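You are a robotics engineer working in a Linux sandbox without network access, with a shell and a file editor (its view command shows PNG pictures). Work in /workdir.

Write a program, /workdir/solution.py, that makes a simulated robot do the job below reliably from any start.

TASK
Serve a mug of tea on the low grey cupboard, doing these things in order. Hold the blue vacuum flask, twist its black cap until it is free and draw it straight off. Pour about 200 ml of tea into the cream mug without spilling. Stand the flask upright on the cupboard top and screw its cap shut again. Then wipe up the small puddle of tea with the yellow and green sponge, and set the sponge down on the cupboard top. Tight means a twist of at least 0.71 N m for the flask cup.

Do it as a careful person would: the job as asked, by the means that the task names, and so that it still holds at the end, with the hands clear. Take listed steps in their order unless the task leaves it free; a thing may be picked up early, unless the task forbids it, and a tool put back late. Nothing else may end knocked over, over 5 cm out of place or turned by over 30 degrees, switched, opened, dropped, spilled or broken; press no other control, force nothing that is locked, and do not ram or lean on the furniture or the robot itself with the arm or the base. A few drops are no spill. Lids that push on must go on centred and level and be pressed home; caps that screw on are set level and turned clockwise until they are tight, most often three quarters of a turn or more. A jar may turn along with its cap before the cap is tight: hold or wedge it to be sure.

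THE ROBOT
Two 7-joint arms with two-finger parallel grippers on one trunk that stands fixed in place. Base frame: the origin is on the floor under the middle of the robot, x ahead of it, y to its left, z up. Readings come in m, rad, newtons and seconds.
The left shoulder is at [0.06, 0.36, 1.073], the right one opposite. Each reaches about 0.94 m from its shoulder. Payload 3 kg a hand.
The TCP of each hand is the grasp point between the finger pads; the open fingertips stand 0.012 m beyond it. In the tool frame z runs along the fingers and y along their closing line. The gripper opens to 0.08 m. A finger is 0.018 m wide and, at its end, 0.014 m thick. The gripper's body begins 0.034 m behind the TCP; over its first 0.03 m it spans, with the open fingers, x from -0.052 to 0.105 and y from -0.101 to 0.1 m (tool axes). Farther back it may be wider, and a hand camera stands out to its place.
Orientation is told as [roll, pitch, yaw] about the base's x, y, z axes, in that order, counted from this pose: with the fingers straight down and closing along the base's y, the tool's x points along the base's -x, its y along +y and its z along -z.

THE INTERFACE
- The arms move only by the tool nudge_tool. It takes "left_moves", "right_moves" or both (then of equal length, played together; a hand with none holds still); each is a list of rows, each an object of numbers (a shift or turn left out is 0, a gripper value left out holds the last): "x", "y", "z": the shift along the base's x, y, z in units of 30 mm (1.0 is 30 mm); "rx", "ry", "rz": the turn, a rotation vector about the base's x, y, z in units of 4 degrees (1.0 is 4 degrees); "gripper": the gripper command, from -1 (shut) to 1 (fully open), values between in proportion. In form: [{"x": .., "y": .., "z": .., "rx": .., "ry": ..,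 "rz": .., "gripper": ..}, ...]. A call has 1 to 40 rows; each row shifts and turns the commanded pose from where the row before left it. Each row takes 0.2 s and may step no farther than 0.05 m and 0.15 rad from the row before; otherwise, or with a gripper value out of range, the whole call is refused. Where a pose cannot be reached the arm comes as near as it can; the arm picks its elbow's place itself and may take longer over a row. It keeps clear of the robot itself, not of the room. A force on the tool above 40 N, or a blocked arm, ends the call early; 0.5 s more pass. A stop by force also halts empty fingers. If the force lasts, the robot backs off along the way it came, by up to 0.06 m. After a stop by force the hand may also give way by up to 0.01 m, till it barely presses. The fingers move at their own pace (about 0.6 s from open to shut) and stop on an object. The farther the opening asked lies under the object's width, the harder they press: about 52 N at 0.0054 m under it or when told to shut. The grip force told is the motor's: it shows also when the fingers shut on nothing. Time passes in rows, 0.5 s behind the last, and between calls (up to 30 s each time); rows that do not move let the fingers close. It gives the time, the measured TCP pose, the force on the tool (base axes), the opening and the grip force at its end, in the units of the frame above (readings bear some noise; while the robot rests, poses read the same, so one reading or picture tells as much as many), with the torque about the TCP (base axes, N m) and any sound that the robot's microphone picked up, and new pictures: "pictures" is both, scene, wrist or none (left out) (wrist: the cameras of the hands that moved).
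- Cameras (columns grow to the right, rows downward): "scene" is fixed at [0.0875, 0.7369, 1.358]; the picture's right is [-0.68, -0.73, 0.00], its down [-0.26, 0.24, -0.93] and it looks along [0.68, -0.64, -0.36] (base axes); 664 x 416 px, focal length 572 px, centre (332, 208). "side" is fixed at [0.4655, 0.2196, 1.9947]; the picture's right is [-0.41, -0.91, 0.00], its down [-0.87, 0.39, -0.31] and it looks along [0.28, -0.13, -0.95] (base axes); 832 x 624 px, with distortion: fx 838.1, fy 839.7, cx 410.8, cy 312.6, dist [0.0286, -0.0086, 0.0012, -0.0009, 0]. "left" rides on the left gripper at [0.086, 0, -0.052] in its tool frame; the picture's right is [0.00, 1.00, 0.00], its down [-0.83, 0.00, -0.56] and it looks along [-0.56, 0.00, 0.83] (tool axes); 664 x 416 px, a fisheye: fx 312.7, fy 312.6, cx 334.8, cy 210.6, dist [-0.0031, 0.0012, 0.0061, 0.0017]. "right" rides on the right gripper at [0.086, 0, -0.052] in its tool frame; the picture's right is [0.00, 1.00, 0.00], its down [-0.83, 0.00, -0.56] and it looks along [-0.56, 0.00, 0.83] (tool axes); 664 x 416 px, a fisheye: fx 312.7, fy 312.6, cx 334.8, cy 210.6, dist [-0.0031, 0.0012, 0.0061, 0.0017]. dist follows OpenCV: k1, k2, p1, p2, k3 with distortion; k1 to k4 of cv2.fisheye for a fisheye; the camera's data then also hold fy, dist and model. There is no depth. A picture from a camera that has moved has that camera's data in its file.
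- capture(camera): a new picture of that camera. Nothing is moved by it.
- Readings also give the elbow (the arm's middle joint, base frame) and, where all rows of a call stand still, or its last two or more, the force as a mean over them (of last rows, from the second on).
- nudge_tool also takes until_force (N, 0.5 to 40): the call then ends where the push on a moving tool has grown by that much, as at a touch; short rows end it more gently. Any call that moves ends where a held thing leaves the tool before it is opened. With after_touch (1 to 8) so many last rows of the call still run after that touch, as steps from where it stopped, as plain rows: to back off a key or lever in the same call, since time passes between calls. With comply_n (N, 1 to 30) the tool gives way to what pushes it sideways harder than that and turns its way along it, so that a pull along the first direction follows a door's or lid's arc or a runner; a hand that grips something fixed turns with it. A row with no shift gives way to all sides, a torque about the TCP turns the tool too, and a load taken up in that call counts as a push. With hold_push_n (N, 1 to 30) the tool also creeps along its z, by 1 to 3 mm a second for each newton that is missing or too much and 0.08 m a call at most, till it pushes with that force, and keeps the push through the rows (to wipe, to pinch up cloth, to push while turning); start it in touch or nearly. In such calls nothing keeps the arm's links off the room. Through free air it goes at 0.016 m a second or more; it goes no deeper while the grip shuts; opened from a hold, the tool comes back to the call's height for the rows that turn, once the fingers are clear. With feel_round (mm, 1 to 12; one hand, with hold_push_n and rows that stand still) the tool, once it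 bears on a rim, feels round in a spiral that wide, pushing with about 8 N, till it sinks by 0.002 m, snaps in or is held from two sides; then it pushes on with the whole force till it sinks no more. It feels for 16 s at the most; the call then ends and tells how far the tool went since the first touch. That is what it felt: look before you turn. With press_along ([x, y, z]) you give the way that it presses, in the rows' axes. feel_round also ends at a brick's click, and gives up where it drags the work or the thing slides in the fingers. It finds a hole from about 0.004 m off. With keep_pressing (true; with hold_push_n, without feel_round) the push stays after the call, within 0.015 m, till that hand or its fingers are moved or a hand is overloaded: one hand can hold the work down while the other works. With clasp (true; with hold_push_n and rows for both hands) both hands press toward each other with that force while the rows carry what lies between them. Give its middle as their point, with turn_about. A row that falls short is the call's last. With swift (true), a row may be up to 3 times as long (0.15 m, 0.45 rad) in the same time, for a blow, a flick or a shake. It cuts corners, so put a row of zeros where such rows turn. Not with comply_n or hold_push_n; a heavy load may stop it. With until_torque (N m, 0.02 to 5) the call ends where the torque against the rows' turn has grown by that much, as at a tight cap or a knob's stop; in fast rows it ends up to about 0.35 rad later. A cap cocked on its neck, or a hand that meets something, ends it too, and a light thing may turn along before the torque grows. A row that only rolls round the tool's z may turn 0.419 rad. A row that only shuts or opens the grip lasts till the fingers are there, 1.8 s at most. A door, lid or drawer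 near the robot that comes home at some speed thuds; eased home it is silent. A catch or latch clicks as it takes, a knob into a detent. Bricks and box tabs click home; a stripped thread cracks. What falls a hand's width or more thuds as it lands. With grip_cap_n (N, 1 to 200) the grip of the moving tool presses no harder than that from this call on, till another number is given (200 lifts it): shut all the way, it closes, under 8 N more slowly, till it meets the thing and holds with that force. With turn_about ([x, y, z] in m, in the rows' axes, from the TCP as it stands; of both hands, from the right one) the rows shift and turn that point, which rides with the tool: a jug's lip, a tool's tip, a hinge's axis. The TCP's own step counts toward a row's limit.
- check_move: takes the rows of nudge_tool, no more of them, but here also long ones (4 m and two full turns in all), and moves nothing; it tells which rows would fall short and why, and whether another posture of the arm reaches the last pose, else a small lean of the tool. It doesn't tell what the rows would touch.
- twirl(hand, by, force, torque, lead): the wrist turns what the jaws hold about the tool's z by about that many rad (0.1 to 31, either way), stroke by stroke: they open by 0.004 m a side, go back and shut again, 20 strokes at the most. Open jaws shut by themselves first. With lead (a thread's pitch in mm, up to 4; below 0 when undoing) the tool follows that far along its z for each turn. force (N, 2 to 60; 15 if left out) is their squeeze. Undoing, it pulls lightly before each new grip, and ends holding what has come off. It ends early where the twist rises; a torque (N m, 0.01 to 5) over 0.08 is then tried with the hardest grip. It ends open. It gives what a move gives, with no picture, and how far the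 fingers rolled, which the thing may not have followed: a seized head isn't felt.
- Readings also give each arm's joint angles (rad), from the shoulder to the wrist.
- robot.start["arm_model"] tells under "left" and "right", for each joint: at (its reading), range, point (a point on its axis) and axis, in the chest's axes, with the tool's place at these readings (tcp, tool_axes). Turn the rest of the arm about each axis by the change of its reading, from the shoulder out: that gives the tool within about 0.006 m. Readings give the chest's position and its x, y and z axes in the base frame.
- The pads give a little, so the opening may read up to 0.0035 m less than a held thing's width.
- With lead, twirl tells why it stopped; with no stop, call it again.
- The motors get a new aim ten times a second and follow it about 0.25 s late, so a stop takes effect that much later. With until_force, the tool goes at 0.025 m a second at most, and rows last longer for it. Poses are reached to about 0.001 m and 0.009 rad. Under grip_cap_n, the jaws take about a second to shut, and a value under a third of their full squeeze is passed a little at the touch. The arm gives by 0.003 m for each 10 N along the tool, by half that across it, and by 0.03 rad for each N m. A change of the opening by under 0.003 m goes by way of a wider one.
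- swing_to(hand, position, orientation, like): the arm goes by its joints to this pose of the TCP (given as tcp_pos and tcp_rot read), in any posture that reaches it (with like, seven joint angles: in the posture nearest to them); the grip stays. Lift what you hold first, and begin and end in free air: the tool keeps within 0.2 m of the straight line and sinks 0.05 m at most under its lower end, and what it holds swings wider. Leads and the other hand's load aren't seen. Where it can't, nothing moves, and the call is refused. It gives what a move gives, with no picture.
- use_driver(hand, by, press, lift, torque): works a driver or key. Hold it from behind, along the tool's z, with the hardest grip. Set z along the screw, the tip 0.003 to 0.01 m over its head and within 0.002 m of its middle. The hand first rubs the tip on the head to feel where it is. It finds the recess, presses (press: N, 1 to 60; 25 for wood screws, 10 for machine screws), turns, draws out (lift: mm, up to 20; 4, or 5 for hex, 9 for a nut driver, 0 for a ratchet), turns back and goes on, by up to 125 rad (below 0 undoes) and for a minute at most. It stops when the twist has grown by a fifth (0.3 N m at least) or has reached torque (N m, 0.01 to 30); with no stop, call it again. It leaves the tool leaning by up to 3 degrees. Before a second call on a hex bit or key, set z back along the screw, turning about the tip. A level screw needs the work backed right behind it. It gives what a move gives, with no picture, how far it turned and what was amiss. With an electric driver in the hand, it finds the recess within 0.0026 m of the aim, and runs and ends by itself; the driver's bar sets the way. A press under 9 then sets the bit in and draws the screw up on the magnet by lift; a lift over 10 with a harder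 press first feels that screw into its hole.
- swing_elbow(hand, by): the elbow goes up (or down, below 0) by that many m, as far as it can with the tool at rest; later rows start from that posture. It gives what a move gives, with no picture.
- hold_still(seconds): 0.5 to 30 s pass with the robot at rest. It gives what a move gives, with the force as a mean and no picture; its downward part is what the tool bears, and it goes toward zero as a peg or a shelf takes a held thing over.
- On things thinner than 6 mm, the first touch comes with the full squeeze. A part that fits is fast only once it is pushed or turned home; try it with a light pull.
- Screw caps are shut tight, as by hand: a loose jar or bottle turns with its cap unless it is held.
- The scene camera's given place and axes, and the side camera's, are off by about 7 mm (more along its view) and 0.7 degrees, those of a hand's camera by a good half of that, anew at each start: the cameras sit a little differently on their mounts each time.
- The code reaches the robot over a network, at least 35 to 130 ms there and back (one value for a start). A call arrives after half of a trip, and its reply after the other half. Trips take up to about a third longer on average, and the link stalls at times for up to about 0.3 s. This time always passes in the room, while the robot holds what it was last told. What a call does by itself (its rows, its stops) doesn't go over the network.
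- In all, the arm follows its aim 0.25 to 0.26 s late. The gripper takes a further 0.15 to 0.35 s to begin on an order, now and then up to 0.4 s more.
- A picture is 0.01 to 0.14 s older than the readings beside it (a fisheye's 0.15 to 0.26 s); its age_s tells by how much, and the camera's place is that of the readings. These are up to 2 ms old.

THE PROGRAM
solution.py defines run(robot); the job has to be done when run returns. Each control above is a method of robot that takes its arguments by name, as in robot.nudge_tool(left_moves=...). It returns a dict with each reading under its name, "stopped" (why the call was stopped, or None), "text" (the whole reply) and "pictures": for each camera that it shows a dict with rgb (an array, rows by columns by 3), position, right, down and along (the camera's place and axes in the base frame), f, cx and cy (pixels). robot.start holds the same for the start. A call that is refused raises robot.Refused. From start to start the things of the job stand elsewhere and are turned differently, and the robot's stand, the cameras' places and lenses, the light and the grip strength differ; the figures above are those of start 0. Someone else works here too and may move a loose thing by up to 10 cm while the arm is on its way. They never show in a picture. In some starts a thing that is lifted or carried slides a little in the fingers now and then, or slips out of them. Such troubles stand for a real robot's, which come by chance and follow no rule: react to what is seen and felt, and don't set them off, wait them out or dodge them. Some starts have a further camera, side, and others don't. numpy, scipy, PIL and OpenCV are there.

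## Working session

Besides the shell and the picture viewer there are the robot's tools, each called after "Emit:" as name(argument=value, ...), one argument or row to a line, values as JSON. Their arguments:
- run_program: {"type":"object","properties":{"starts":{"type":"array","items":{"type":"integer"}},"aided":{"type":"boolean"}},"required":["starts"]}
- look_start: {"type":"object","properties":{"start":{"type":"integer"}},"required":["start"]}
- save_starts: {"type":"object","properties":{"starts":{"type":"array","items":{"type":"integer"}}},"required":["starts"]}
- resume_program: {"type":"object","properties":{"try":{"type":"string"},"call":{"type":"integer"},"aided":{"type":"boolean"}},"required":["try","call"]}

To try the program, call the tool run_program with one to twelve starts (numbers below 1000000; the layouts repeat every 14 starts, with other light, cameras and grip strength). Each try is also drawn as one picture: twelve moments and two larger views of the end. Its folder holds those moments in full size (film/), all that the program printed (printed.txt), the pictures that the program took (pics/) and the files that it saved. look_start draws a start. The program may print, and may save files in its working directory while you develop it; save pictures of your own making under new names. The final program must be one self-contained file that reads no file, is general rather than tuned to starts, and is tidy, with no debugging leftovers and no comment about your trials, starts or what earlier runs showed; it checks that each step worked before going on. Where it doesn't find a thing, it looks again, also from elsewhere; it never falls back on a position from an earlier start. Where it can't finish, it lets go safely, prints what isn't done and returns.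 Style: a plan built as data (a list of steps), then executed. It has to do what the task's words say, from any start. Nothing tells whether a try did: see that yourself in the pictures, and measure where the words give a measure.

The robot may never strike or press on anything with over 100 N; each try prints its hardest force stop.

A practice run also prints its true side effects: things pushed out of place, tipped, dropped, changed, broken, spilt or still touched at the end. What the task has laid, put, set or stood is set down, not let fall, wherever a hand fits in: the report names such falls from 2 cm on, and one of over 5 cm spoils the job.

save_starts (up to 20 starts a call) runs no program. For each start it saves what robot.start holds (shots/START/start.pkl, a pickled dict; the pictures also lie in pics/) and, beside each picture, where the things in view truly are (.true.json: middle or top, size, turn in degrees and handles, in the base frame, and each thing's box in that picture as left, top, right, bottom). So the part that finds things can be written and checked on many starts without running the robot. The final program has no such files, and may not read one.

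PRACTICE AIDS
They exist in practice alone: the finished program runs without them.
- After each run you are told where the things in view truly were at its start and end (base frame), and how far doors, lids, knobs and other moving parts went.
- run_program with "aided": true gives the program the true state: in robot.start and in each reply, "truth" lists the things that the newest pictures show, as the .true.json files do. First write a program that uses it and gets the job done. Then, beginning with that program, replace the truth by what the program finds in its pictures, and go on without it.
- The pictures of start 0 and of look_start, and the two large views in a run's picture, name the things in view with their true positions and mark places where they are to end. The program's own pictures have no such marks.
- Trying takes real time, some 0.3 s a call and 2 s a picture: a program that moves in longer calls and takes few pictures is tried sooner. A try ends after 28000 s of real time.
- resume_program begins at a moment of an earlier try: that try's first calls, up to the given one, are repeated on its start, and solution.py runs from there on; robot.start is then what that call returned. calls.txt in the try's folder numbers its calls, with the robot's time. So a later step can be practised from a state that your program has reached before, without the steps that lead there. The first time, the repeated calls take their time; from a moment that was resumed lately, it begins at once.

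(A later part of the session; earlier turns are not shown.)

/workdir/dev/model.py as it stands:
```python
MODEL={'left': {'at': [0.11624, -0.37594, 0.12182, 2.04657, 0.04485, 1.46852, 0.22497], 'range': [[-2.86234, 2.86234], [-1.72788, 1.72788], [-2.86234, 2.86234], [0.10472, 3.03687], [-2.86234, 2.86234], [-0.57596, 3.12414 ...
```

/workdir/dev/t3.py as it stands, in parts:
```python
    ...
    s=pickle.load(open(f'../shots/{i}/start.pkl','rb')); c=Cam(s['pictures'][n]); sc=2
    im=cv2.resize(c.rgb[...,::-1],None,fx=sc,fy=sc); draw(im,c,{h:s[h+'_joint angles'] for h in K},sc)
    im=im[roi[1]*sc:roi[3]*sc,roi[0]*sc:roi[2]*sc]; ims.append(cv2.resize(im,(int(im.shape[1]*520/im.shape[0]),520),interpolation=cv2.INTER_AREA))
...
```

```bash
cd /workdir; head -20 runs/007_start24/printed.txt | cut -c1-200; sed -n 11,19p runs/007_start38/printed.txt | cut -c1-150
```

```text
solution.py:90: UserWarning: Gimbal lock detected. Setting third angle to zero since it is not possible to uniquely determine all angles.
  r=b.swing(h,q); b.show(h); print('   want',q,k.fk(q)[0],extra(r))
 right t 4.3 p [ 0.6169 -0.1499  1.0679] z [0.2588 0.9659 0.0007] q [ 0.082  0.171 -0.03   2.253  1.817  1.368 -2.452] F [0.3, -0.3, -0.3] T [0.02, -0.01, -0.01] w 0.08 0.0
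   want [ 0.0262  0.1707  0.0298  2.2521  1.81    1.3601 -2.449 ] [[ 0.6172 -0.1499  1.068 ]] []
 right t 6.3 p [ 0.6169 -0.1494  1.0681] z [ 0.2607  0.9654 -0.004 ] q [ 0.768  0.223 -0.744  2.26   1.892  1.482 -2.414] F [-0.3, 0.6, 0.1] T [0.0, -0.04, 0.02] w 0.08 0.1
   want [ 0.8239  0.2385 -0.8052  2.261   1.904   1.5037 -2.4138] [[ 0.6172 -0.1499  1.068 ]] []
 right t 9.5 p [ 0.6167 -0.1499  1.0681] z [ 0.2598  0.9657 -0.0027] q [-0.634  0.222  0.723  2.25   1.738  1.237 -2.47 ] F [0.2, 0.3, -0.5] T [0.0, 0.01, -0.04] w 0.08 0.1
   want [-0.6634  0.2312  0.7533  2.2465  1.7307  1.2338 -2.4708] [[ 0.6172 -0.1499  1.068 ]] []
 right t 11.3 p [ 0.6168 -0.1501  1.0679] z [ 0.2578  0.9662 -0.0027] q [ 0.014  0.169  0.042  2.253  1.806  1.356 -2.445] F [0.1, -0.1, -0.1] T [-0.03, 0.02, 0.0] w 0.08 0.0
   want [ 0.0262  0.1707  0.0298  2.2521  1.81    1.3601 -2.449 ] [[ 0.6172 -0.1499  1.068 ]] []
solution.py:91: UserWarning: Gimbal lock detected. Setting third angle to zero since it is not possible to uniquely determine all angles.
  q,e=k.ik(q,f-0.08*z,R); q=q[0]; r=b.swing(h,q); b.show(h); print('   want',q,k.fk(q)[0],extra(r))
 right t 12.6 p [ 0.6351 -0.0822  0.9683] z [ 0.2569  0.9664 -0.0011] q [ 0.086  0.447  0.105  2.122  1.925  1.3   -2.625] F [0.5, 0.0, 0.9] T [0.01, -0.05, 0.03] w 0.08 0.0
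   want [ 0.0972  0.4469  0.093   2.1237  1.9314  1.3051 -2.6268] [[ 0.6353 -0.0823  0.968 ]] []
 right t 14.1 p [ 0.64   -0.0634  0.9687] z [ 0.2617  0.9651 -0.0023] q [ 0.108  0.464  0.122  2.093  1.955  1.267 -2.623] F [0.0, -0.4, 0.1] T [0.01, 0.0, 0.0] w 0.08 0.0
0.01 0.010782333753379414 [0.0, 0.04, 0.26] [([0.656, -0.005, 0.926], 90.0, 0), ([0.656, -0.005, 1.032], 90.0, 0)]
0.006 0.005571411089692397 [0.04, 0.05, -0.15] [([0.656, -0.005, 0.926], 90.0, 0), ([0.656, -0.005, 1.032], 90.0, 0)]
0.004 0.0044123000981455135 [0.17, 0.05, -0.02] [([0.656, -0.005, 0.926], 90.0, 0), ([0.656, -0.005, 1.032], 90.0, 0)]
0.003 0.003041057072242688 [-0.11, 0.08, -0.19] [([0.656, -0.005, 0.926], 90.0, 0), ([0.656, -0.005, 1.032], 90.0, 0)]
0.002 0.0020681962105415013 [-0.43, -0.55, 0.03] [([0.656, -0.005, 0.926], 90.0, 0), ([0.656, -0.005, 1.032], 90.0, 0)]
solution.py:91: UserWarning: Gimbal lock detected. Setting third angle to zero since it is not possible to uniquely determine all angles.
  q,e=k.ik(q,f-0.08*z,R); q=q[0]; r=b.swing(h,q); b.show(h); print('   want',q,k.fk(q)[0],extra(r))
 right t 12.9 p [ 0.6357 -0.082   0.9682] z [0.255  0.967  0.0017] q [ 0.094  0.449  0.096  2.121  1.929  1.306 -2.625] F [-0.8, 0.2, 0.2] T [-0.01, -
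   want [ 0.0972  0.4469  0.093   2.1237  1.9314  1.3051 -2.6268] [[ 0.6353 -0.0823  0.968 ]] []
 right t 14.5 p [ 0.641  -0.0624  0.9679] z [0.253  0.9675 0.0002] q [ 0.117  0.471  0.113  2.084  1.951  1.274 -2.621] F [0.4, 0.9, 0.6] T [-0.01, 0.
0.01 0.009906065474307163 [-0.19, 0.08, -0.25] [([0.656, -0.005, 0.926], 90.0, 0), ([0.656, -0.005, 1.032], 90.0, 0)]
0.006 0.00577846632577442 [0.07, 0.11, -0.13] [([0.656, -0.005, 0.926], 90.0, 0), ([0.656, -0.005, 1.032], 90.0, 0)]
0.004 0.004277813777320318 [0.25, -0.11, -0.01] [([0.656, -0.005, 0.926], 90.0, 0), ([0.656, -0.005, 1.032], 90.0, 0)]
0.003 0.003078950810438978 [0.07, -0.04, -0.27] [([0.656, -0.005, 0.926], 90.0, 0), ([0.656, -0.005, 1.032], 90.0, 0)]
```

```bash
mkdir -p /workdir/src; cd /workdir/src; cat > a_geom.py <<'E'
"""Serve a mug of tea: open the flask, pour, shut the flask again, wipe up the puddle.

One hand holds the flask from the side and pours; the other works the cap from above and
watches the pour. Things are found in the hand cameras, moves are planned on a model of the
arms, and the tea is weighed at the wrist. The job itself is the list PLAN at the end.
"""
import itertools
import warnings
from dataclasses import dataclass, field, replace

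import cv2
import numpy as np
from scipy import ndimage, optimize
from scipy.spatial.transform import Rotation

# Sizes of the things, in m; heights count from the surface they stand on.
FLASK_R, NECK_R = 0.0375, 0.028
FOOT_TOP, SHOULDER, MOUTH, CAP_RIM, CAP_TOP = 0.012, 0.195, 0.253, 0.199, 0.265
MUG_R, MUG_H, HANDLE_REACH = 0.039, 0.095, 0.077
SPONGE_SIZE = np.array([0.09, 0.06, 0.032])
TOP_SIZE = np.array([0.40, 0.80])

# Where the hands take hold.
FLASK_GRIP, CAP_GRIP, SPONGE_GRIP = 0.165, 0.243, 0.021
PALM_GAP = 0.003    # the flask's axis lies this far beyond the TCP when it touches the palm
CAP_LIFT = 0.078    # draws the cap clear of the neck
BACK_OFF = 0.065    # an open hand is clear of a thing this far behind its grasp

UP = np.array([0.0, 0.0, 1.0])
FINGERS_DOWN = np.diag([-1.0, 1.0, -1.0])
HANDS = ("right", "left")
OTHER = {"right": "left", "left": "right"}


# ---------------------------------------------------------------- geometry

def norm(v):
    return np.linalg.norm(v, axis=-1)


def unit(v):
    v = np.asarray(v, float)
    return v / np.maximum(norm(v), 1e-12)[..., None]


def wrap(angle, period=2 * np.pi):
    return (angle + period / 2) % period - period / 2


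def heading(azimuth):
    """The level unit vector(s) of this azimuth."""
    return np.stack([np.cos(azimuth), np.sin(azimuth), np.zeros(np.shape(azimuth))], -1)


def azimuth_of(v):
    return np.arctan2(v[..., 1], v[..., 0])


def turn(rotvec):
    rotvec = np.asarray(rotvec, float)
    return Rotation.from_rotvec(rotvec.reshape(-1, 3)).as_matrix().reshape(rotvec.shape + (3,))


def turn_between(start, end):
    """The rotation vector(s) that take the axes start to the axes end."""
    step = end @ np.swapaxes(start, -1, -2)
    return Rotation.from_matrix(step.reshape(-1, 3, 3)).as_rotvec().reshape(step.shape[:-1])


def apply(axes, v):
    return (axes @ np.asarray(v, float)[..., None])[..., 0]


def side_axes(azimuth, roll=0.0):
    """A level hand that points along azimuth with its camera underneath, then rolled."""
    z = heading(azimuth)
    x = np.broadcast_to(-UP, z.shape)
    return turn(z * np.asarray(roll)[..., None]) @ np.stack([x, np.cross(z, x), z], -1)


def top_axes(azimuth, lean=0.0):
    """A hand from above whose camera looks along azimuth and whose fingers lean that way."""
    yaw = turn(np.multiply.outer(azimuth, UP))
    return yaw @ turn(np.multiply.outer(lean, [0.0, -1.0, 0.0])) @ FINGERS_DOWN


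def grid(*values):
    """Every combination of the values, as one flat array for each."""
    return [g.ravel() for g in np.meshgrid(*values, indexing="ij")]


def ring(radius, count):
    return radius * heading(np.arange(count) * 2 * np.pi / count)


# ---------------------------------------------------------------- the robot's body
# Bodies are sets of balls, each a row of x, y, z and radius.

def hand_balls(opening):
    balls = [(0, y, -0.054, 0.021) for y in np.linspace(-0.081, 0.081, 7)]
    balls += [(0, y, -0.083, 0.029) for y in np.linspace(-0.075, 0.075, 5)]
    balls += [(0.089, 0, -0.057, 0.023), (0.055, 0, -0.08, 0.014), (-0.036, 0, -0.063, 0.025)]
    balls += [(0, 0, -0.13, 0.046), (0, 0, -0.17, 0.048), (0, 0, -0.207, 0.05), (0, 0, -0.24, 0.05)]
    for side in (-1, 1):
        finger = side * opening / 2
        balls += [(0, finger + side * 0.007, 0.003, 0.01), (0, finger + side * 0.013, -0.013, 0.012),
                  (0, finger + side * 0.016, -0.028, 0.012), (0, side * 0.06, -0.125, 0.03),
                  (0.01, side * 0.093, -0.043, 0.009), (-0.01, side * 0.093, -0.043, 0.009)]
    return np.array(balls)


def placed(balls, pos, axes):
    """Balls given in a frame, at one or many poses of that frame."""
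    centres = balls[:, :3] @ np.swapaxes(axes, -1, -2) + np.asarray(pos)[..., None, :]
    radii = np.broadcast_to(balls[:, 3:], centres.shape[:-1] + (1,))
    return np.concatenate([centres, radii], -1)


def gap_between(balls, others):
    """For each set of balls, its distance to the one set others (at most 0.1 m)."""
    flat, others = balls.reshape(-1, 4), others.reshape(-1, 4)
    beyond = np.maximum(flat[:, :3].min(0) - others[:, :3], others[:, :3] - flat[:, :3].max(0))
    gap = np.full(len(flat), 0.1)
    for other in others[beyond.max(1) < 0.22]:
        offset = flat[:, :3] - other[:3]
        gap = np.minimum(gap, np.sqrt(np.einsum("ij,ij->i", offset, offset)) - flat[:, 3] - other[3])
    return gap.reshape(balls.shape[:-1]).min(-1)


OPEN_HAND = hand_balls(0.08)
CAP_HAND = np.vstack([hand_balls(0.074), [(0, 0, 0.015, 0.048)]])
SPONGE_HAND = np.vstack([hand_balls(0.05), [(x, 0, -0.008, 0.02) for x in (-0.035, 0.035)]])


@dataclass
class Hold:
    """How the flask sits in the hand: its foot and its axis, in tool axes."""
    foot: np.ndarray = field(default_factory=lambda: np.array([FLASK_GRIP, 0.0, PALM_GAP]))
    axis: np.ndarray = field(default_factory=lambda: np.array([-1.0, 0.0, 0.0]))

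    def tool_axes(self, azimuth, tilt=0.0):
        """The tool's axes that give the flask this tilt, sideways to the hand's azimuth."""
        return side_axes(azimuth, tilt) @ turn(np.cross(self.axis, [-1.0, 0.0, 0.0]))

    def standing(self, foot, azimuth):
        axes = self.tool_axes(azimuth)
        return foot - apply(axes, self.foot), axes

    def lip(self, side):
        """The point of the mouth that the tea runs over when the hand rolls to this side."""
        outward = unit(np.cross([0.0, 0.0, side], self.axis))
        return self.foot + MOUTH * self.axis + NECK_R * outward

    def balls(self):
        """The hand with the flask, less the flask's foot, which may rest on the cupboard."""
        flask = [(0, 0, z, FLASK_R) for z in np.linspace(0.052, 0.16, 5)]
        flask += [(0, 0, 0.2, NECK_R), (0, 0, 0.225, NECK_R)]
        for z, radius in ((0.024, FLASK_R), (SHOULDER - 0.008, FLASK_R), (MOUTH - 0.008, NECK_R)):
            flask += [(x, y, z, 0.009) for x, y, _ in ring(radius - 0.008, 8)]
        across = unit(np.cross([0.0, 0.0, 1.0], self.axis))
        frame = np.stack([across, np.cross(self.axis, across), self.axis], 1)
        return np.vstack([hand_balls(0.074), placed(np.array(flask), self.foot, frame)])


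class Arm:
    """Kinematics of one arm, for whole batches of postures at once."""

    SEEDS = np.array([(j1, 0.6, 0.2 - j1, 1.7, j5, 1.1, j7) for j1 in (-0.4, 0.2, 0.9)
                      for j5 in (-2.0, 0.0, 2.0) for j7 in (-2.3, 0.7)])
    HOME = np.array([0.0, -0.35, 0.0, 1.9, 0.0, 1.59, 0.0])
    LINK_RADII = np.array([0.056, 0.058, 0.045, 0.05, 0.06, 0.06, 0.065, 0.065, 0.065, 0.065, 0.07])

    def __init__(self, model, chest):
        self.rest = np.array(model["at"])
        self.low, self.high = np.array(model["range"]).T
        self.points = np.array(model["point"]) + chest
        self.directions = unit(model["axis"])
        self.tcp = np.array(model["tcp"]) + chest
        self.tool = Rotation.from_matrix(np.array(model["tool_axes"]).T).as_matrix()
        self.shoulder = self.points[0]
        self.skews = [np.cross(np.eye(3), d) for d in self.directions]

    def frames(self, q):
        """The TCP, the tool's axes, and a point and a direction for each joint."""
        change = np.asarray(q) - self.rest
        rot, shift, points, directions = np.eye(3), np.zeros(change.shape[:-1] + (3,)), [], []
        for i, skew in enumerate(self.skews):
            angle = change[..., i, None, None]
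            points.append(rot @ self.points[i] + shift)
            rot = rot @ (np.eye(3) + np.sin(angle) * skew + (1 - np.cos(angle)) * (skew @ skew))
            directions.append(rot @ self.directions[i])
            shift = points[-1] - rot @ self.points[i]
        return rot @ self.tcp + shift, rot @ self.tool, np.stack(points, -2), np.stack(directions, -2)

    def solve(self, q, pos, axes, steps):
        """The postures near q that reach these poses, and whether they do."""
        low, high = self.low + 0.08, self.high - 0.08
        low[3] = 0.58
        for step in range(steps + 1):
            now, now_axes, points, directions = self.frames(q)
            spin = np.cross(now_axes, axes, axisa=-2, axisb=-2).sum(-2)
            cosine = ((now_axes * axes).sum((-1, -2)) - 1) / 2
            angle = np.arctan2(norm(spin) / 2, cosine)
            error = np.concatenate([pos - now, 0.3 * angle[..., None] * unit(spin)], -1)
            if step == steps:
                return q, norm(error) < 0.0015
            jac = np.concatenate([np.cross(directions, now[..., None, :] - points), 0.3 * directions], -1)
            gram = np.swapaxes(jac, -1, -2) @ jac + 1e-4 * np.eye(6)
            change = (jac @ np.linalg.solve(gram, error[..., None]))[..., 0]
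            change *= np.minimum(1, 0.4 / (np.abs(change).max(-1, keepdims=True) + 1e-9))
            q = np.clip(q + change, low, high)

    def postures(self, pos, axes):
        """Elbow-up postures for a batch of poses: for each, its pose's index and its joints."""
        index, seed = grid(np.arange(len(pos)), np.arange(len(self.SEEDS)))
        q, reached = self.solve(self.SEEDS[seed], pos[index], axes[index], 30)
        good = reached & (self.frames(q)[2][:, 3, 2] > self.shoulder[2] - 0.03) & (np.abs(q[:, 0]) < 1.5)
        index, q = index[good], q[good]
        _, first = np.unique(np.c_[index, np.round(q / 0.5)], axis=0, return_index=True)
        return index[first], q[first]

    def trace(self, q, pos, axes):
        """Follow paths (step, path, ...) from the postures q: the joints, and which paths work."""
        q, joints, good = np.broadcast_to(q, pos.shape[1:-1] + (7,)), [], True
        for step_pos, step_axes in zip(pos, axes):
            new, reached = self.solve(q, step_pos, step_axes, 3)
            good = good & reached & (np.abs(new - q).max(-1) < 0.6)
            joints.append(new)
            q = new
        return np.array(joints), good

    def strain(self, q):
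        """A cost that grows near the joints' limits and near full stretch."""
        margin = np.minimum(q - self.low, self.high - q)
        margin[..., 3] = np.minimum(q[..., 3] - 0.45, margin[..., 3])
        return np.exp(-margin / 0.25).sum(-1) + 0.05 * q[..., 2] ** 2

    def balls(self, q, hand):
        pos, axes, points, directions = self.frames(q)
        shoulder, upper, elbow, wrist = (points[..., i, :] for i in (0, 2, 3, 4))
        back = directions[..., 4, :]
        back = back * np.sign((back * (elbow - wrist)).sum(-1, keepdims=True))
        bulge, hinge = directions[..., 5, :], directions[..., 3, :]
        links = np.stack([wrist, wrist + 0.072 * bulge, wrist + 0.085 * bulge + 0.08 * back,
                          wrist + 0.05 * bulge + 0.16 * back, wrist + 0.23 * back, wrist + 0.31 * back,
                          elbow + 0.055 * hinge, elbow - 0.055 * hinge, 0.7 * upper + 0.3 * shoulder,
                          0.4 * upper + 0.6 * shoulder, shoulder], -2)
        radii = np.broadcast_to(self.LINK_RADII[:, None], links.shape[:-1] + (1,))
        return np.concatenate([placed(hand, pos, axes), np.concatenate([links, radii], -1)], -2)


# ---------------------------------------------------------------- the room

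@dataclass
class Scene:
    """Where things are. Points lie on the cupboard top; a thing that is in a hand is None."""
    top: np.ndarray = None
    top_yaw: float = 0.0
    flask: np.ndarray = None
    mug: np.ndarray = None
    handle: float = 0.0
    sponge: np.ndarray = None
    sponge_yaw: float = 0.0
    puddle: np.ndarray = None

    def on_top(self, points):
        """The points in the cupboard top's own axes, x toward the wall."""
        return (points - self.top) @ turn(self.top_yaw * UP)

    def inside(self, points):
        """How far the points lie inside the edges of the top."""
        return (TOP_SIZE / 2 - np.abs(self.on_top(points)[..., :2])).min(-1)

    def posts(self):
        """The things as upright cylinders: foot, radius, height."""
        posts = [(self.mug, MUG_R, MUG_H)]
        posts += [(self.mug + r * heading(self.handle), 0.01, MUG_H - 0.008) for r in (0.052, HANDLE_REACH - 0.009)]
        if self.flask is not None:
            posts.append((self.flask, FLASK_R, CAP_TOP))
        if self.sponge is not None:
            posts.append((self.sponge, 0.054, 0.045))
        return posts

    def clearance(self, balls, top=True):
        """For each set of balls, its distance to the things, the wall and (if asked) the cupboard."""
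        def solid(sideways, above):
            outside = np.hypot(np.maximum(sideways, 0), np.maximum(above, 0))
            return outside + np.minimum(np.maximum(sideways, above), 0)

        local = self.on_top(balls[..., :3])
        distance = TOP_SIZE[0] / 2 - local[..., 0]
        if top:
            edge = np.maximum(-local[..., 0] - TOP_SIZE[0] / 2 - 0.025, np.abs(local[..., 1]) - TOP_SIZE[1] / 2)
            distance = np.minimum(distance, solid(edge, local[..., 2]))
        for foot, radius, height in self.posts():
            sideways = np.hypot(balls[..., 0] - foot[0], balls[..., 1] - foot[1]) - radius
            distance = np.minimum(distance, solid(sideways, local[..., 2] - height))
        return (distance - balls[..., 3]).min(-1)
E
cat > b_plan.py <<'E'


# ---------------------------------------------------------------- planning
# Each planner lays out many candidate paths, follows them all on the arm's model and keeps the cheapest.

AZIMUTHS = np.radians(np.arange(-165, 181, 15.0))
TILTS = np.radians(np.r_[0:80:8.0, 80:101:4.0])
LOW_CARRY, HIGH_CARRY = 0.018, MUG_H + 0.025
MIN_GAP = 0.007


@dataclass
class Path:
    """Tool poses with the joints expected at each."""
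    pos: np.ndarray
    axes: np.ndarray
    joints: np.ndarray
    cost: float

    def __getitem__(self, part):
        return Path(self.pos[part], self.axes[part], self.joints[part], self.cost)


def rate(arm, scene, hand, q, pos, axes, extra=0.0, top=True):
    """Follow the candidate paths; return the feasible ones as (index, Path), cheapest first."""
    axes = np.broadcast_to(axes, pos.shape + (3,))
    joints, good = arm.trace(q, pos, axes)
    index = np.flatnonzero(good)
    if not len(index):
        return []
    gap = scene.clearance(arm.balls(joints[:, index], hand), top).min(0)
    cost = arm.strain(joints[:, index]).max(0) + 3 * np.exp(-np.maximum(gap, 0) / 0.008)
    cost = cost + np.broadcast_to(extra, good.shape)[index]
    return [(index[k], Path(pos[:, index[k]], axes[:, index[k]], joints[:, index[k]], cost[k]))
            for k in np.argsort(cost) if gap[k] > MIN_GAP]


def best_of_each(options, keys):
    """Of the options that share a key, only the first."""
    seen = {}
    for index, path in options:
        seen.setdefault(keys[index], path)
    return list(seen.items())


def flask_grasps(arm, scene):
    """Side grasps as (azimuth, path); the path leads from the grasp straight back."""
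    pos, axes = Hold().standing(scene.flask, AZIMUTHS)
    index, q = arm.postures(pos, axes)
    back = np.linspace(0, BACK_OFF, 4)[:, None, None] * heading(AZIMUTHS[index])
    options = rate(arm, replace(scene, flask=None), OPEN_HAND, q, pos[index] - back, axes[index])
    return best_of_each(options, AZIMUTHS[index])


def cap_grasps(arm, scene, foot):
    """Grasps of the cap from above; each path leads from the grasp straight up."""
    azimuth = azimuth_of(foot - arm.shoulder)
    pos = foot + np.multiply.outer(CAP_GRIP + np.linspace(0, CAP_LIFT, 4), UP)
    axes = top_axes(azimuth)
    _, q = arm.postures(pos[:1], axes[None])
    q = q[np.abs(q[:, 4]) < 1.0]
    paths = np.broadcast_to(pos[:, None], (len(pos), len(q), 3))
    return [path for _, path in rate(arm, replace(scene, flask=None), OPEN_HAND, q, paths, axes)]


def carries(arm, scene, hold, q, start, start_azimuth, end, end_azimuth, extra=0.0):
    """Ways to carry the flask upright from foot to foot, for a batch of such jobs: (job, path)."""
    count = max(np.size(start_azimuth), np.size(end_azimuth))
    job, way = grid(np.arange(count), np.arange(4))
    lift = np.array([LOW_CARRY, LOW_CARRY, LOW_CARRY, HIGH_CARRY])[way]
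    bulge = np.array([0.0, 0.11, -0.11, 0.0])[way]
    start, end = (np.broadcast_to(p, (count, 3))[job] for p in (start, end))
    first, last = (np.broadcast_to(a, count)[job] for a in (start_azimuth, end_azimuth))
    along = np.r_[0, 0, 0, np.linspace(0, 1, 13), 1, 1, 1][:, None]
    raised = np.r_[0, 0.33, 0.67, np.ones(13), 0.67, 0.33, 0][:, None]
    feet = start + along[..., None] * (end - start)
    feet += (bulge * np.sin(np.pi * along))[..., None] * unit(np.cross(UP, end - start))
    feet[..., 2] += raised * (scene.top[2] + lift - feet[..., 2])
    overhang = np.maximum(0, FLASK_R - scene.inside(feet).min(0))
    extra = np.broadcast_to(extra, count)[job] + np.array([0, 0.15, 0.15, 0.7])[way] + 20 * overhang
    pos, axes = hold.standing(feet, first + along * wrap(last - first))
    q = np.broadcast_to(q, (count, 7))[job]
    options = rate(arm, replace(scene, flask=None), hold.balls(), q, pos, axes, extra)
    return best_of_each(options, job)


def tilt_poses(scene, hold, azimuth, side):
    """Poses that tip the flask through TILTS with its lip as low over the mug as is safe."""
    axes = hold.tool_axes(np.full(len(TILTS), azimuth), side * TILTS)
    toward = side * np.cross(heading(azimuth), UP)
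    short = np.interp(TILTS, np.radians([0, 48]), [0.075, 0.012])
    pos = scene.mug - np.outer(short, toward) - apply(axes, hold.lip(side))
    heights = np.arange(MUG_H + 0.015, MOUTH + HIGH_CARRY + 0.01, 0.005)
    trial = pos[:, None] + np.outer(heights, UP)
    gap = replace(scene, flask=None).clearance(placed(hold.balls(), trial, axes[:, None]))
    foot = trial[..., 2] + apply(axes, hold.foot)[:, 2:] - FLASK_R * np.sin(TILTS)[:, None]
    blocked = (gap < 0.012) | (foot < scene.top[2] + LOW_CARRY)
    height = np.where(blocked, heights + 0.005, heights[0]).max(1)
    height = np.maximum(height, np.r_[height[0], height[:-1] - 0.045])
    height = np.maximum.accumulate(height[::-1])[::-1]
    return pos + np.outer(height, UP), axes, np.interp(np.radians(80), TILTS, height) - MUG_H


@dataclass
class Pour:
    azimuth: float
    side: int
    tilt: Path
    carry: Path = None


def tilts(arm, scene, hold):
    """The ways in which this arm can tip the flask over the mug, cheapest first."""
    radial = azimuth_of(scene.mug - arm.shoulder)
    azimuth, side = grid(AZIMUTHS[np.abs(wrap(AZIMUTHS - radial)) < 1.9], [-1, 1])
    pos, axes, drop = (np.array(a) for a in zip(*(tilt_poses(scene, hold, *way) for way in zip(azimuth, side))))
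    index, q = arm.postures(pos[:, 0], axes[:, 0])
    options = rate(arm, replace(scene, flask=None), hold.balls(), q, pos[index].swapaxes(0, 1),
                   axes[index].swapaxes(0, 1), 20 * drop[index])
    return [(Pour(azimuth[i], side[i], path), 20 * drop[i]) for i, path in best_of_each(options, index)]


def plan_pour(arm, scene, hold, q, ways):
    """The cheapest carry and tilt from the posture q, or None."""
    if not ways:
        return None
    pos, axes = arm.frames(q)[:2]
    ends = np.array([way.tilt.pos[0] + way.tilt.axes[0] @ hold.foot for way, _ in ways])
    options = carries(arm, scene, hold, q, pos + axes @ hold.foot, azimuth_of(axes[:, 2]),
                      ends, np.array([way.azimuth for way, _ in ways]))
    if not options:
        return None
    paths = [ways[job][0].tilt for job, _ in options]
    tipped = rate(arm, replace(scene, flask=None), hold.balls(), np.array([c.joints[-1] for _, c in options]),
                  np.stack([p.pos for p in paths], 1), np.stack([p.axes for p in paths], 1),
                  np.array([carry.cost + ways[job][1] for job, carry in options]))
    if not tipped:
        return None
    job, carry = options[tipped[0][0]]
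    return replace(ways[job][0], tilt=tipped[0][1], carry=carry)


def work_spots(scene, arms, holder):
    """Places for the flask where the other hand can reach its cap, as (cost, foot), cheapest first."""
    x, y = grid(np.arange(-0.15, 0.151, 0.025), np.arange(-0.35, 0.351, 0.025))
    spots = np.vstack([scene.flask, scene.top + np.c_[x, y, 0 * x] @ turn(-scene.top_yaw * UP)])
    room = np.min([norm((spots - foot)[:, :2]) - radius - FLASK_R
                   for foot, radius, _ in replace(scene, flask=None).posts()], 0)
    wet = norm(spots - scene.puddle.mean(0))
    stretch = norm((spots - arms[OTHER[holder]].shoulder)[:, :2])
    moved = norm(spots - scene.flask)
    cost = (2 * moved + 0.3 * (moved > 0) + 25 * np.maximum(0, 0.19 - wet) + 15 * np.maximum(0, 0.06 - room)
            + 15 * np.maximum(0, 0.16 - norm(spots - scene.sponge)) + 10 * np.maximum(0, stretch - 0.72))
    good = (stretch < 0.755) & (wet > 0.125) & ((room > 0.025) | (moved == 0))
    return [(cost[i], spots[i]) for i in np.argsort(cost) if good[i]]


@dataclass
class Station:
    """Which hand holds the flask, how it takes it and where it stands it to be opened."""
    holder: str
    grasp: Path
    spot: np.ndarray
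    azimuth: float
    cost: float


def station_at(scene, arms, holder, spot, grasps, ways):
    arm, capper, hold = arms[holder], arms[OTHER[holder]], Hold()
    cap = cap_grasps(capper, scene, spot)
    if not cap:
        return None
    twirling = np.vstack([capper.balls(cap[0].joints[0], OPEN_HAND)[-15:],
                          [(*(spot + p + 0.305 * UP), 0.03) for p in ring(0.085, 12)]])
    if np.array_equal(spot, scene.flask):
        options = [(grasp, azimuth, grasp.joints[0], grasp.cost) for azimuth, grasp in grasps]
    else:
        radial = azimuth_of(spot - arm.shoulder)
        which, last = grid(np.arange(len(grasps)), AZIMUTHS[np.abs(wrap(AZIMUTHS - radial)) < 1.5])
        first = np.array([grasps[i][0] for i in which])
        near = np.abs(wrap(last - first)) < 1.1
        which, first, last = which[near], first[near], last[near]
        paths = carries(arm, scene, hold, np.array([grasps[i][1].joints[0] for i in which]), scene.flask, first,
                        spot, last, np.array([grasps[i][1].cost for i in which]))
        options = [(grasps[which[job]][1], last[job], path.joints[-1], path.cost) for job, path in paths]
    tried = 0
    for grasp, azimuth, q, cost in options:
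        pos, axes = hold.standing(spot, azimuth)
        leave = pos - np.linspace(0, BACK_OFF, 4)[:, None, None] * heading(azimuth)
        if gap_between(arm.balls(q, OPEN_HAND), twirling) < 0.02 or not rate(
                arm, replace(scene, flask=None), OPEN_HAND, q, leave, axes):
            continue
        pour = plan_pour(arm, scene, hold, q, ways) if ways else None
        if pour or not ways:
            return Station(holder, grasp, spot, azimuth, cost + (pour.tilt.cost if pour else 0))
        tried += 1
        if tried == 2:
            break
    return None


def plan_station(scene, arms, pouring=True):
    """The cheapest way to hold and open the flask (and to pour from that same hold), or None."""
    found = []
    for holder in HANDS:
        grasps = flask_grasps(arms[holder], scene)[:5]
        ways = tilts(arms[holder], scene, Hold())[:8] if grasps and pouring else None
        if not grasps or ways == []:
            continue
        tried, successes = [], 0
        for cost, spot in work_spots(scene, arms, holder):
            if any(norm(spot - other) < 0.045 for other in tried):
                continue
            tried.append(spot)
            station = station_at(scene, arms, holder, spot, grasps, ways)
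            if station:
                found.append(replace(station, cost=station.cost + cost))
                successes += 1
            if successes == 2 or len(tried) == 10:
                break
    return min(found, key=lambda station: station.cost, default=None)
E
cd ../dev; cat > common.py <<'E'
import pickle,json,glob,sys,time
for f in sorted(glob.glob('/workdir/src/[a-z]_*.py')): exec(compile(open(f).read(),f,'exec'))
np.set_printoptions(precision=3,suppress=True,linewidth=180)
def truth(i):
    T={}
    for f in glob.glob(f'/workdir/shots/{i%14}/pics/*.true.json'):
        for t in json.load(open(f))['things']: T[t['name']]=t
    return T
S0=pickle.load(open('/workdir/shots/0/start.pkl','rb'))
ARMS={h:Arm(S0['arm_model'][h],np.array(S0['chest position'])) for h in HANDS}
def sponge_yaw(t):
    c=np.array(t['corners'])[:,:2]; e=[c[1]-c[0],c[2]-c[1]]; e=max(e,key=norm); return np.arctan2(e[1],e[0])
def true_scene(T):
    top=np.array(T['low cupboard top']['top'])+[0.005,0,0]
    f=lambda n:np.r_[T[n]['centre'][:2],0.8]
    return Scene(top,0.0,f('vacuum flask'),f('mug'),np.radians(T['mug']['yaw']),f('sponge'),sponge_yaw(T['sponge']),top+[-0.08,0.092,0]+np.vstack([ring(0.04,12),ring(0.02,6)])*[1.15,0.9,1])
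E
cat > p1.py <<'E'
exec(open('common.py').read())
for i in range(14):
    sc=true_scene(truth(i)); t=time.time(); st=plan_station(sc,ARMS); t=time.time()-t
    if not st: print(i,'NONE',t); continue
    arm=ARMS[st.holder]; g=st.grasp
    q=g.joints[0]; c=None
    if not np.array_equal(st.spot,sc.flask):
        c=carries(arm,sc,Hold(),q,sc.flask,azimuth_of(g.axes[0][:,2]),st.spot,st.azimuth)[0][1]; q=c.joints[-1]
    p=plan_pour(arm,sc,Hold(),q,tilts(arm,sc,Hold())[:8])
    lip=p.tilt.pos[:,2]+apply(p.tilt.axes,Hold().lip(p.side))[:,2]-0.895
    print(i,'%.1fs'%t,st.holder,'cost %.2f'%st.cost,'F',sc.flask[:2],'az0 %d'%np.degrees(azimuth_of(g.axes[0][:,2])),'g %.2f'%g.cost,'W',st.spot[:2],'az %d'%np.degrees(st.azimuth),'lift',c and round(c.pos[8,2]-0.965,2),'| pour az %d'%np.degrees(p.azimuth),p.side,'%.2f'%p.tilt.cost,round(p.carry.pos[8,2]-0.965,2),(lip[[0,4,6,8,9,10,11]]*1000).astype(int))
E
python3 p1.py
```

```text
0 3.1s right cost 7.18 F [ 0.82  -0.085] az0 75 g 0.09 W [0.7   0.275] az 75 lift 0.02 | pour az 135 1 4.08 0.12 [180 145 120  45  25  20  14]
1 3.0s right cost 3.74 F [ 0.726 -0.107] az0 75 g 0.06 W [ 0.65 -0.1 ] az 90 lift 0.02 | pour az 75 1 2.40 0.12 [245 145 120  65  45  25  20]
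2 2.1s right cost 3.24 F [ 0.717 -0.272] az0 75 g 0.05 W [ 0.65 -0.1 ] az 90 lift 0.02 | pour az 75 1 1.71 0.02 [180 145 120  45  25  20  15]
3 1.7s right cost 2.85 F [ 0.722 -0.004] az0 90 g 0.06 W [0.675 0.   ] az 90 lift 0.02 | pour az 59 1 1.85 0.02 [180 145 120  45  25  20  15]
4 1.8s right cost 3.10 F [ 0.765 -0.106] az0 75 g 0.06 W [0.7 0. ] az 90 lift 0.02 | pour az 59 1 1.80 0.02 [180 145 120  45  25  20  15]
5 2.4s right cost 4.85 F [ 0.821 -0.056] az0 75 g 0.20 W [0.65  0.275] az 90 lift 0.02 | pour az 119 1 2.97 0.12 [180 145 120  45  25  20  15]
6 1.9s left cost 2.03 F [ 0.632 -0.128] az0 -90 g 0.06 W [ 0.632 -0.128] az -90 lift None | pour az -105 -1 1.82 0.02 [180 145 120  45  25  20  15]
7 2.0s right cost 2.03 F [ 0.636 -0.076] az0 90 g 0.06 W [ 0.636 -0.076] az 90 lift None | pour az 105 1 1.95 0.02 [180 145 120  45  25  20  15]
8 2.1s left cost 5.71 F [ 0.83  -0.071] az0 -59 g 0.20 W [ 0.75  -0.225] az -75 lift 0.02 | pour az -90 -1 4.10 0.02 [180 145 120  45  25  20  14]
9 1.7s left cost 6.14 F [0.915 0.038] az0 -45 g 0.43 W [0.7 0. ] az -105 lift 0.02 | pour az -135 -1 3.60 0.12 [245 145 120  75  65  45  40]
10 2.0s right cost 2.42 F [ 0.656 -0.005] az0 90 g 0.05 W [ 0.656 -0.005] az 90 lift None | pour az 75 1 1.64 0.02 [180 145 130 105  60  20  15]
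11 1.7s right cost 2.74 F [ 0.73  -0.115] az0 75 g 0.06 W [ 0.65 -0.05] az 90 lift 0.02 | pour az 75 1 1.63 0.02 [180 145 120  45  25  20  15]
12 2.2s right cost 2.72 F [0.656 0.067] az0 90 g 0.06 W [ 0.65  -0.025] az 90 lift 0.02 | pour az 90 1 1.64 0.02 [180 145 120  45  25  20  14]
13 1.3s right cost 4.36 F [ 0.82  -0.175] az0 -14 g 0.39 W [ 0.65 -0.05] az 0 lift 0.02 | pour az -14 1 2.36 0.02 [180 145 120  45  25  20  15]
```

```bash
cd /workdir/src; cat >> b_plan.py <<'E'


def sponge_grasps(arm, scene):
    """Grasps across the sponge, leaning where it lies far off; each path leads from the grasp back."""
    facing, skew, lean, shift = grid([0, np.pi], np.radians([-15, 0, 15]), np.radians(np.arange(-48, 25, 12)),
                                     [-0.015, 0, 0.015])
    outward = np.cos(scene.sponge_yaw + facing - azimuth_of(scene.sponge - arm.shoulder))
    useful = (lean * outward >= 0) & (shift * outward <= 0) & ((lean != 0) | (skew == 0))
    facing, skew, lean, shift = (a[useful] for a in (facing, skew, lean, shift))
    pos = scene.sponge + SPONGE_GRIP * UP + shift[:, None] * heading(scene.sponge_yaw + facing)
    axes = top_axes(scene.sponge_yaw + facing + skew, lean)
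    index, q = arm.postures(pos, axes)
    back = np.linspace(0, 0.085, 4)[:, None, None] * unit(axes[index][..., 2] - 0.6 * UP)
    extra = (np.abs(lean) + 2 * np.abs(skew) + 25 * np.abs(shift))[index]
    raised = replace(scene, sponge=None)
    options = rate(arm, raised, OPEN_HAND, q, pos[index] - back, axes[index], extra, top=False)
    options = [(i, path) for i, path in options if raised.clearance(arm.balls(path.joints[0], OPEN_HAND)) > 0.003]
    return [path for _, path in best_of_each(options, index)]


def wipe_strokes(puddle, yaw):
    """Points for the sponge's middle: lanes across the whole puddle, each there and back."""
    along, across = heading(yaw), heading(yaw + np.pi / 2)
    middle = puddle.mean(0)
    u, v = (puddle - middle) @ along, (puddle - middle) @ across
    spare = max(0.004, (np.ptp(u) + 0.03 - SPONGE_SIZE[0]) / 2)
    length = max(0.03, np.ptp(v) / 2 + 0.004)
    middle = middle + (u.max() + u.min()) / 2 * along + (v.max() + v.min()) / 2 * across
    corners = [(lane * spare, end * length) for lane in (-1, 0, 1) for end in (-1, 1, -1)]
    return np.array([middle + a * along + b * across for a, b in corners])


def plan_wipe(arm, scene, q, pos, axes):
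    """Take the sponge from the grasp (pos, axes) to the puddle and over it: (carry, strokes), or None."""
    offset, now = pos - scene.sponge, arm.frames(q)[0]
    spin, way = grid(np.radians(np.arange(-120, 121, 15.0)), np.arange(4))
    strokes = np.stack([wipe_strokes(scene.puddle, scene.sponge_yaw + s) for s in spin], 1)
    strokes = strokes + apply(turn(np.outer(spin, UP)), offset)
    along = np.r_[0, 0, np.linspace(0, 1, 13), 1, 1][:, None]
    raised = np.r_[0, 0.5, np.ones(13), 0.5, 0][:, None]
    carry = now + along[..., None] * (strokes[0] - now)
    bulge = np.array([0.0, 0.1, -0.1, 0.0])[way] * np.sin(np.pi * along)
    carry += bulge[..., None] * unit(np.cross(UP, strokes[0] - now))
    carry[..., 2] += raised * (pos[2] + np.array([0.018, 0.018, 0.018, 0.11])[way] - carry[..., 2])
    spun = np.vstack([along * spin, np.broadcast_to(spin, strokes.shape[:2])])
    extra = 0.15 * np.abs(spin) + np.array([0, 0.15, 0.15, 0.5])[way]
    options = rate(arm, replace(scene, sponge=None), SPONGE_HAND, q, np.vstack([carry, strokes]),
                   turn(spun[..., None] * UP) @ axes, extra, top=False)
    for _, path in options:
        if scene.clearance(arm.balls(path.joints, SPONGE_HAND)[:, -11:]).min() > 0.01:
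            return path[:len(carry)], path[len(carry) - 1:]
    return None


def plan_sponge(scene, arms):
    """The hand and the grasp with which the puddle can be wiped, or None."""
    grasps = sorted(((path, hand) for hand in HANDS for path in sponge_grasps(arms[hand], scene)[:4]),
                    key=lambda option: option[0].cost)
    found = []
    for grasp, hand in grasps:
        wipe = plan_wipe(arms[hand], scene, grasp.joints[0], grasp.pos[0], grasp.axes[0])
        if wipe:
            found.append((grasp.cost + wipe[0].cost, hand, grasp))
        if len(found) == 3:
            break
    return min(found, key=lambda option: option[0])[1:] if found else None


CAMERA_AT = np.array([0.086, 0.0, -0.052])


def viewpoints(arm, scene, hand, q_now, target, others, slope=1.05, sights=()):
    """Postures, best first, from which the hand's camera has a free view of the target.

    slope is the wished angle of the view below the level; sights are more points to be seen.
    """
    radial = azimuth_of(target - arm.shoulder)
    azimuth, down, distance = grid(radial + np.radians([-70, -35, 0, 35, 70]),
                                   slope + np.array([-0.35, 0, 0.3]), [0.26, 0.36, 0.48])
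    eye = target - distance[:, None] * (np.cos(down)[:, None] * heading(azimuth) - np.outer(np.sin(down), UP))
    axes = top_axes(azimuth, np.pi / 2 - down - 0.26)
    seeds = np.tile([0.0, 0.1, 0.0, 1.7, 0.0, 1.2, 0.0], (len(eye), 1))
    q, good = arm.solve(seeds, eye - axes @ CAMERA_AT, axes, 25)
    balls = arm.balls(q, hand)
    good &= (scene.clearance(balls) > 0.035) & (gap_between(balls, others) > 0.05)
    cost = 5 * distance + 1.5 * np.abs(down - slope) + arm.strain(q) + 0.1 * np.abs(q - q_now).sum(1)
    blockers = others if scene.flask is None else np.vstack(
        [others, [(*(scene.flask + z * UP), FLASK_R) for z in np.linspace(0.03, 0.24, 6)]])
    for point in (target, *sights):
        share = np.linspace(0.25, 1, 16)[:, None, None]
        line = np.concatenate([point + share * (eye - point), 0.03 * (1 - share) * np.ones((len(eye), 1))], -1)
        cost += 3 * (gap_between(line.swapaxes(0, 1), blockers) < 0)
    return [q[i] for i in np.argsort(cost) if good[i]]


def route(arm, scene, hand, start, goal, others):
    """Postures to pass through, moving the joints evenly, from start to goal; None if there is no way."""
    def gap(q):
        balls = arm.balls(q, hand)
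        return np.minimum(scene.clearance(balls), gap_between(balls, others) - 0.01)

    start_gap, goal_gap = gap(start), gap(goal)

    def free(a, b):
        q = a + np.linspace(0, 1, 30)[:, None, None] * (b - a)
        need = np.minimum(start_gap + 0.03 * norm(q - start), goal_gap + 0.03 * norm(q - goal)) - 0.003
        return (gap(q) >= np.minimum(need, 0.03)).all(0)

    if free(start[None], goal[None])[0]:
        return [goal]
    nodes = [start, goal, arm.HOME]
    for q in (start, goal):
        pos, axes = arm.frames(q)[:2]
        inward = unit((arm.shoulder - pos) * [1, 1, 0])
        up, back, near = (a[1:, None] for a in grid([0, 0.1, 0.24], [0, 0.08], [0, 0.14]))
        away, reached = arm.solve(np.tile(q, (len(up), 1)), pos + up * UP - back * axes[:, 2] + near * inward, axes, 12)
        nodes += [*away[reached], np.r_[arm.HOME[:4], q[4:]]]
    nodes = np.array(nodes)
    i, j = np.triu_indices(len(nodes), 1)
    length = np.full((len(nodes), len(nodes)), np.inf)
    length[i, j] = length[j, i] = np.where(free(nodes[i], nodes[j]), 0.3 + norm(nodes[i] - nodes[j]), np.inf)
    to_goal = np.where(np.arange(len(nodes)) == 1, 0.0, np.inf)
    for _ in range(5):
        to_goal = np.minimum(to_goal, (length + to_goal).min(1))
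    if np.isinf(to_goal[0]):
        return None
    way = [0]
    while way[-1] != 1:
        way.append(np.argmin(length[way[-1]] + to_goal))
    return list(nodes[way[1:]])
E
cd ../dev; cat > p2.py <<'E'
exec(open('common.py').read())
for i in range(14):
    sc=true_scene(truth(i)); st=plan_station(sc,ARMS); 
    h=st.holder; o=OTHER[h]
    t=time.time(); r=route(ARMS[h],sc,OPEN_HAND,np.array(S0[h+'_joint angles']),st.grasp.joints[-1],ARMS[o].balls(Arm.HOME,OPEN_HAND)); tr=time.time()-t
    sc=replace(sc,flask=st.spot)
    t=time.time(); ps=plan_sponge(sc,ARMS); t=time.time()-t
    if not ps: print(i,'NONE',[len(sponge_grasps(ARMS[h],sc)) for h in HANDS]); continue
    hand,g=ps; c,w=plan_wipe(ARMS[hand],sc,g.joints[0],g.pos[0],g.axes[0])
    print(i,'route',r and len(r),'%.1fs'%tr,'| %.1fs'%t,hand,'z',g.axes[0][:,2],'x',g.axes[0][:,0],'off',(g.pos[0]-sc.sponge)[:2],'cost %.2f %.2f'%(g.cost,w.cost),g.joints[0],'gap %.3f'%replace(sc,sponge=None).clearance(ARMS[hand].balls(w.joints,SPONGE_HAND),False).min())
E
python3 p2.py
```

```text
0 NONE [0, 2]
1 route 2 0.2s | 0.7s left z [ 0.076 -0.194 -0.978] x [-0.358  0.91  -0.208] off [0. 0.] cost 0.34 0.13 [ 0.021  1.045  0.209  1.137  0.005  0.869 -1.081] gap 0.086
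2 route 2 0.2s | 0.6s left z [ 0.  0. -1.] x [0.56  0.829 0.   ] off [0. 0.] cost 0.03 0.11 [ 0.129  0.638 -0.074  1.835  0.071  0.671 -2.151] gap 0.091
3 route 2 0.1s | 0.4s left z [ 0.405  0.033 -0.914] x [-0.911 -0.074 -0.407] off [0. 0.] cost 1.30 0.48 [ 0.341  1.232 -0.019  0.861 -0.239  0.677  0.578] gap 0.041
4 route 2 0.1s | 0.6s left z [ 0.  0. -1.] x [0.75  0.661 0.   ] off [0. 0.] cost 0.05 0.17 [-0.381  0.789  0.336  1.612 -0.333  0.797 -2.323] gap 0.080
5 NONE [0, 0]
6 route 2 0.3s | 0.5s left z [ 0.  0. -1.] x [-0.702  0.713  0.   ] off [0. 0.] cost 0.04 0.05 [-0.015  0.812  0.056  1.513 -0.056  0.818 -0.731] gap 0.158
7 route 2 0.2s | 0.5s left z [ 0.  0. -1.] x [-0.3    0.954  0.   ] off [0. 0.] cost 0.03 0.07 [ 0.05   0.59  -0.105  1.926  0.099  0.63  -1.384] gap 0.108
8 route 2 0.2s | 0.3s left z [ 0.549 -0.501 -0.669] x [ 0.494 -0.451  0.743] off [-0.008  0.013] cost 2.37 0.64 [ 0.343  1.282 -0.305  0.881  1.395  0.562  1.678] gap 0.178
9 route 2 0.2s | 0.4s left z [ 0.19  -0.086 -0.978] x [-0.892  0.402 -0.208] off [0. 0.] cost 0.38 0.22 [ 0.186  1.095 -0.023  1.047  0.1    0.798 -0.31 ] gap 0.050
10 route 2 0.1s | 0.5s left z [ 0.325 -0.244 -0.914] x [-0.731  0.548 -0.407] off [0. 0.] cost 0.60 0.27 [ 0.101  1.118  0.097  1.074  0.207  0.593 -0.667] gap 0.043
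11 route 2 0.1s | 0.7s left z [ 0.  0. -1.] x [-0.555  0.832  0.   ] off [0. 0.] cost 0.03 0.07 [-0.034  0.551  0.12   1.999 -0.111  0.598 -0.823] gap 0.054
12 route 2 0.2s | 0.6s left z [ 0.  0. -1.] x [-0.661  0.75   0.   ] off [0. 0.] cost 0.03 0.06 [-0.123  0.631  0.075  1.85  -0.072  0.664 -0.855] gap 0.042
13 route 2 0.1s | 0.6s left z [ 0.204 -0.039 -0.978] x [-0.96   0.186 -0.208] off [0. 0.] cost 0.41 0.30 [ 0.315  1.12   0.12   1.008 -0.195  0.818  0.285] gap 0.039
```

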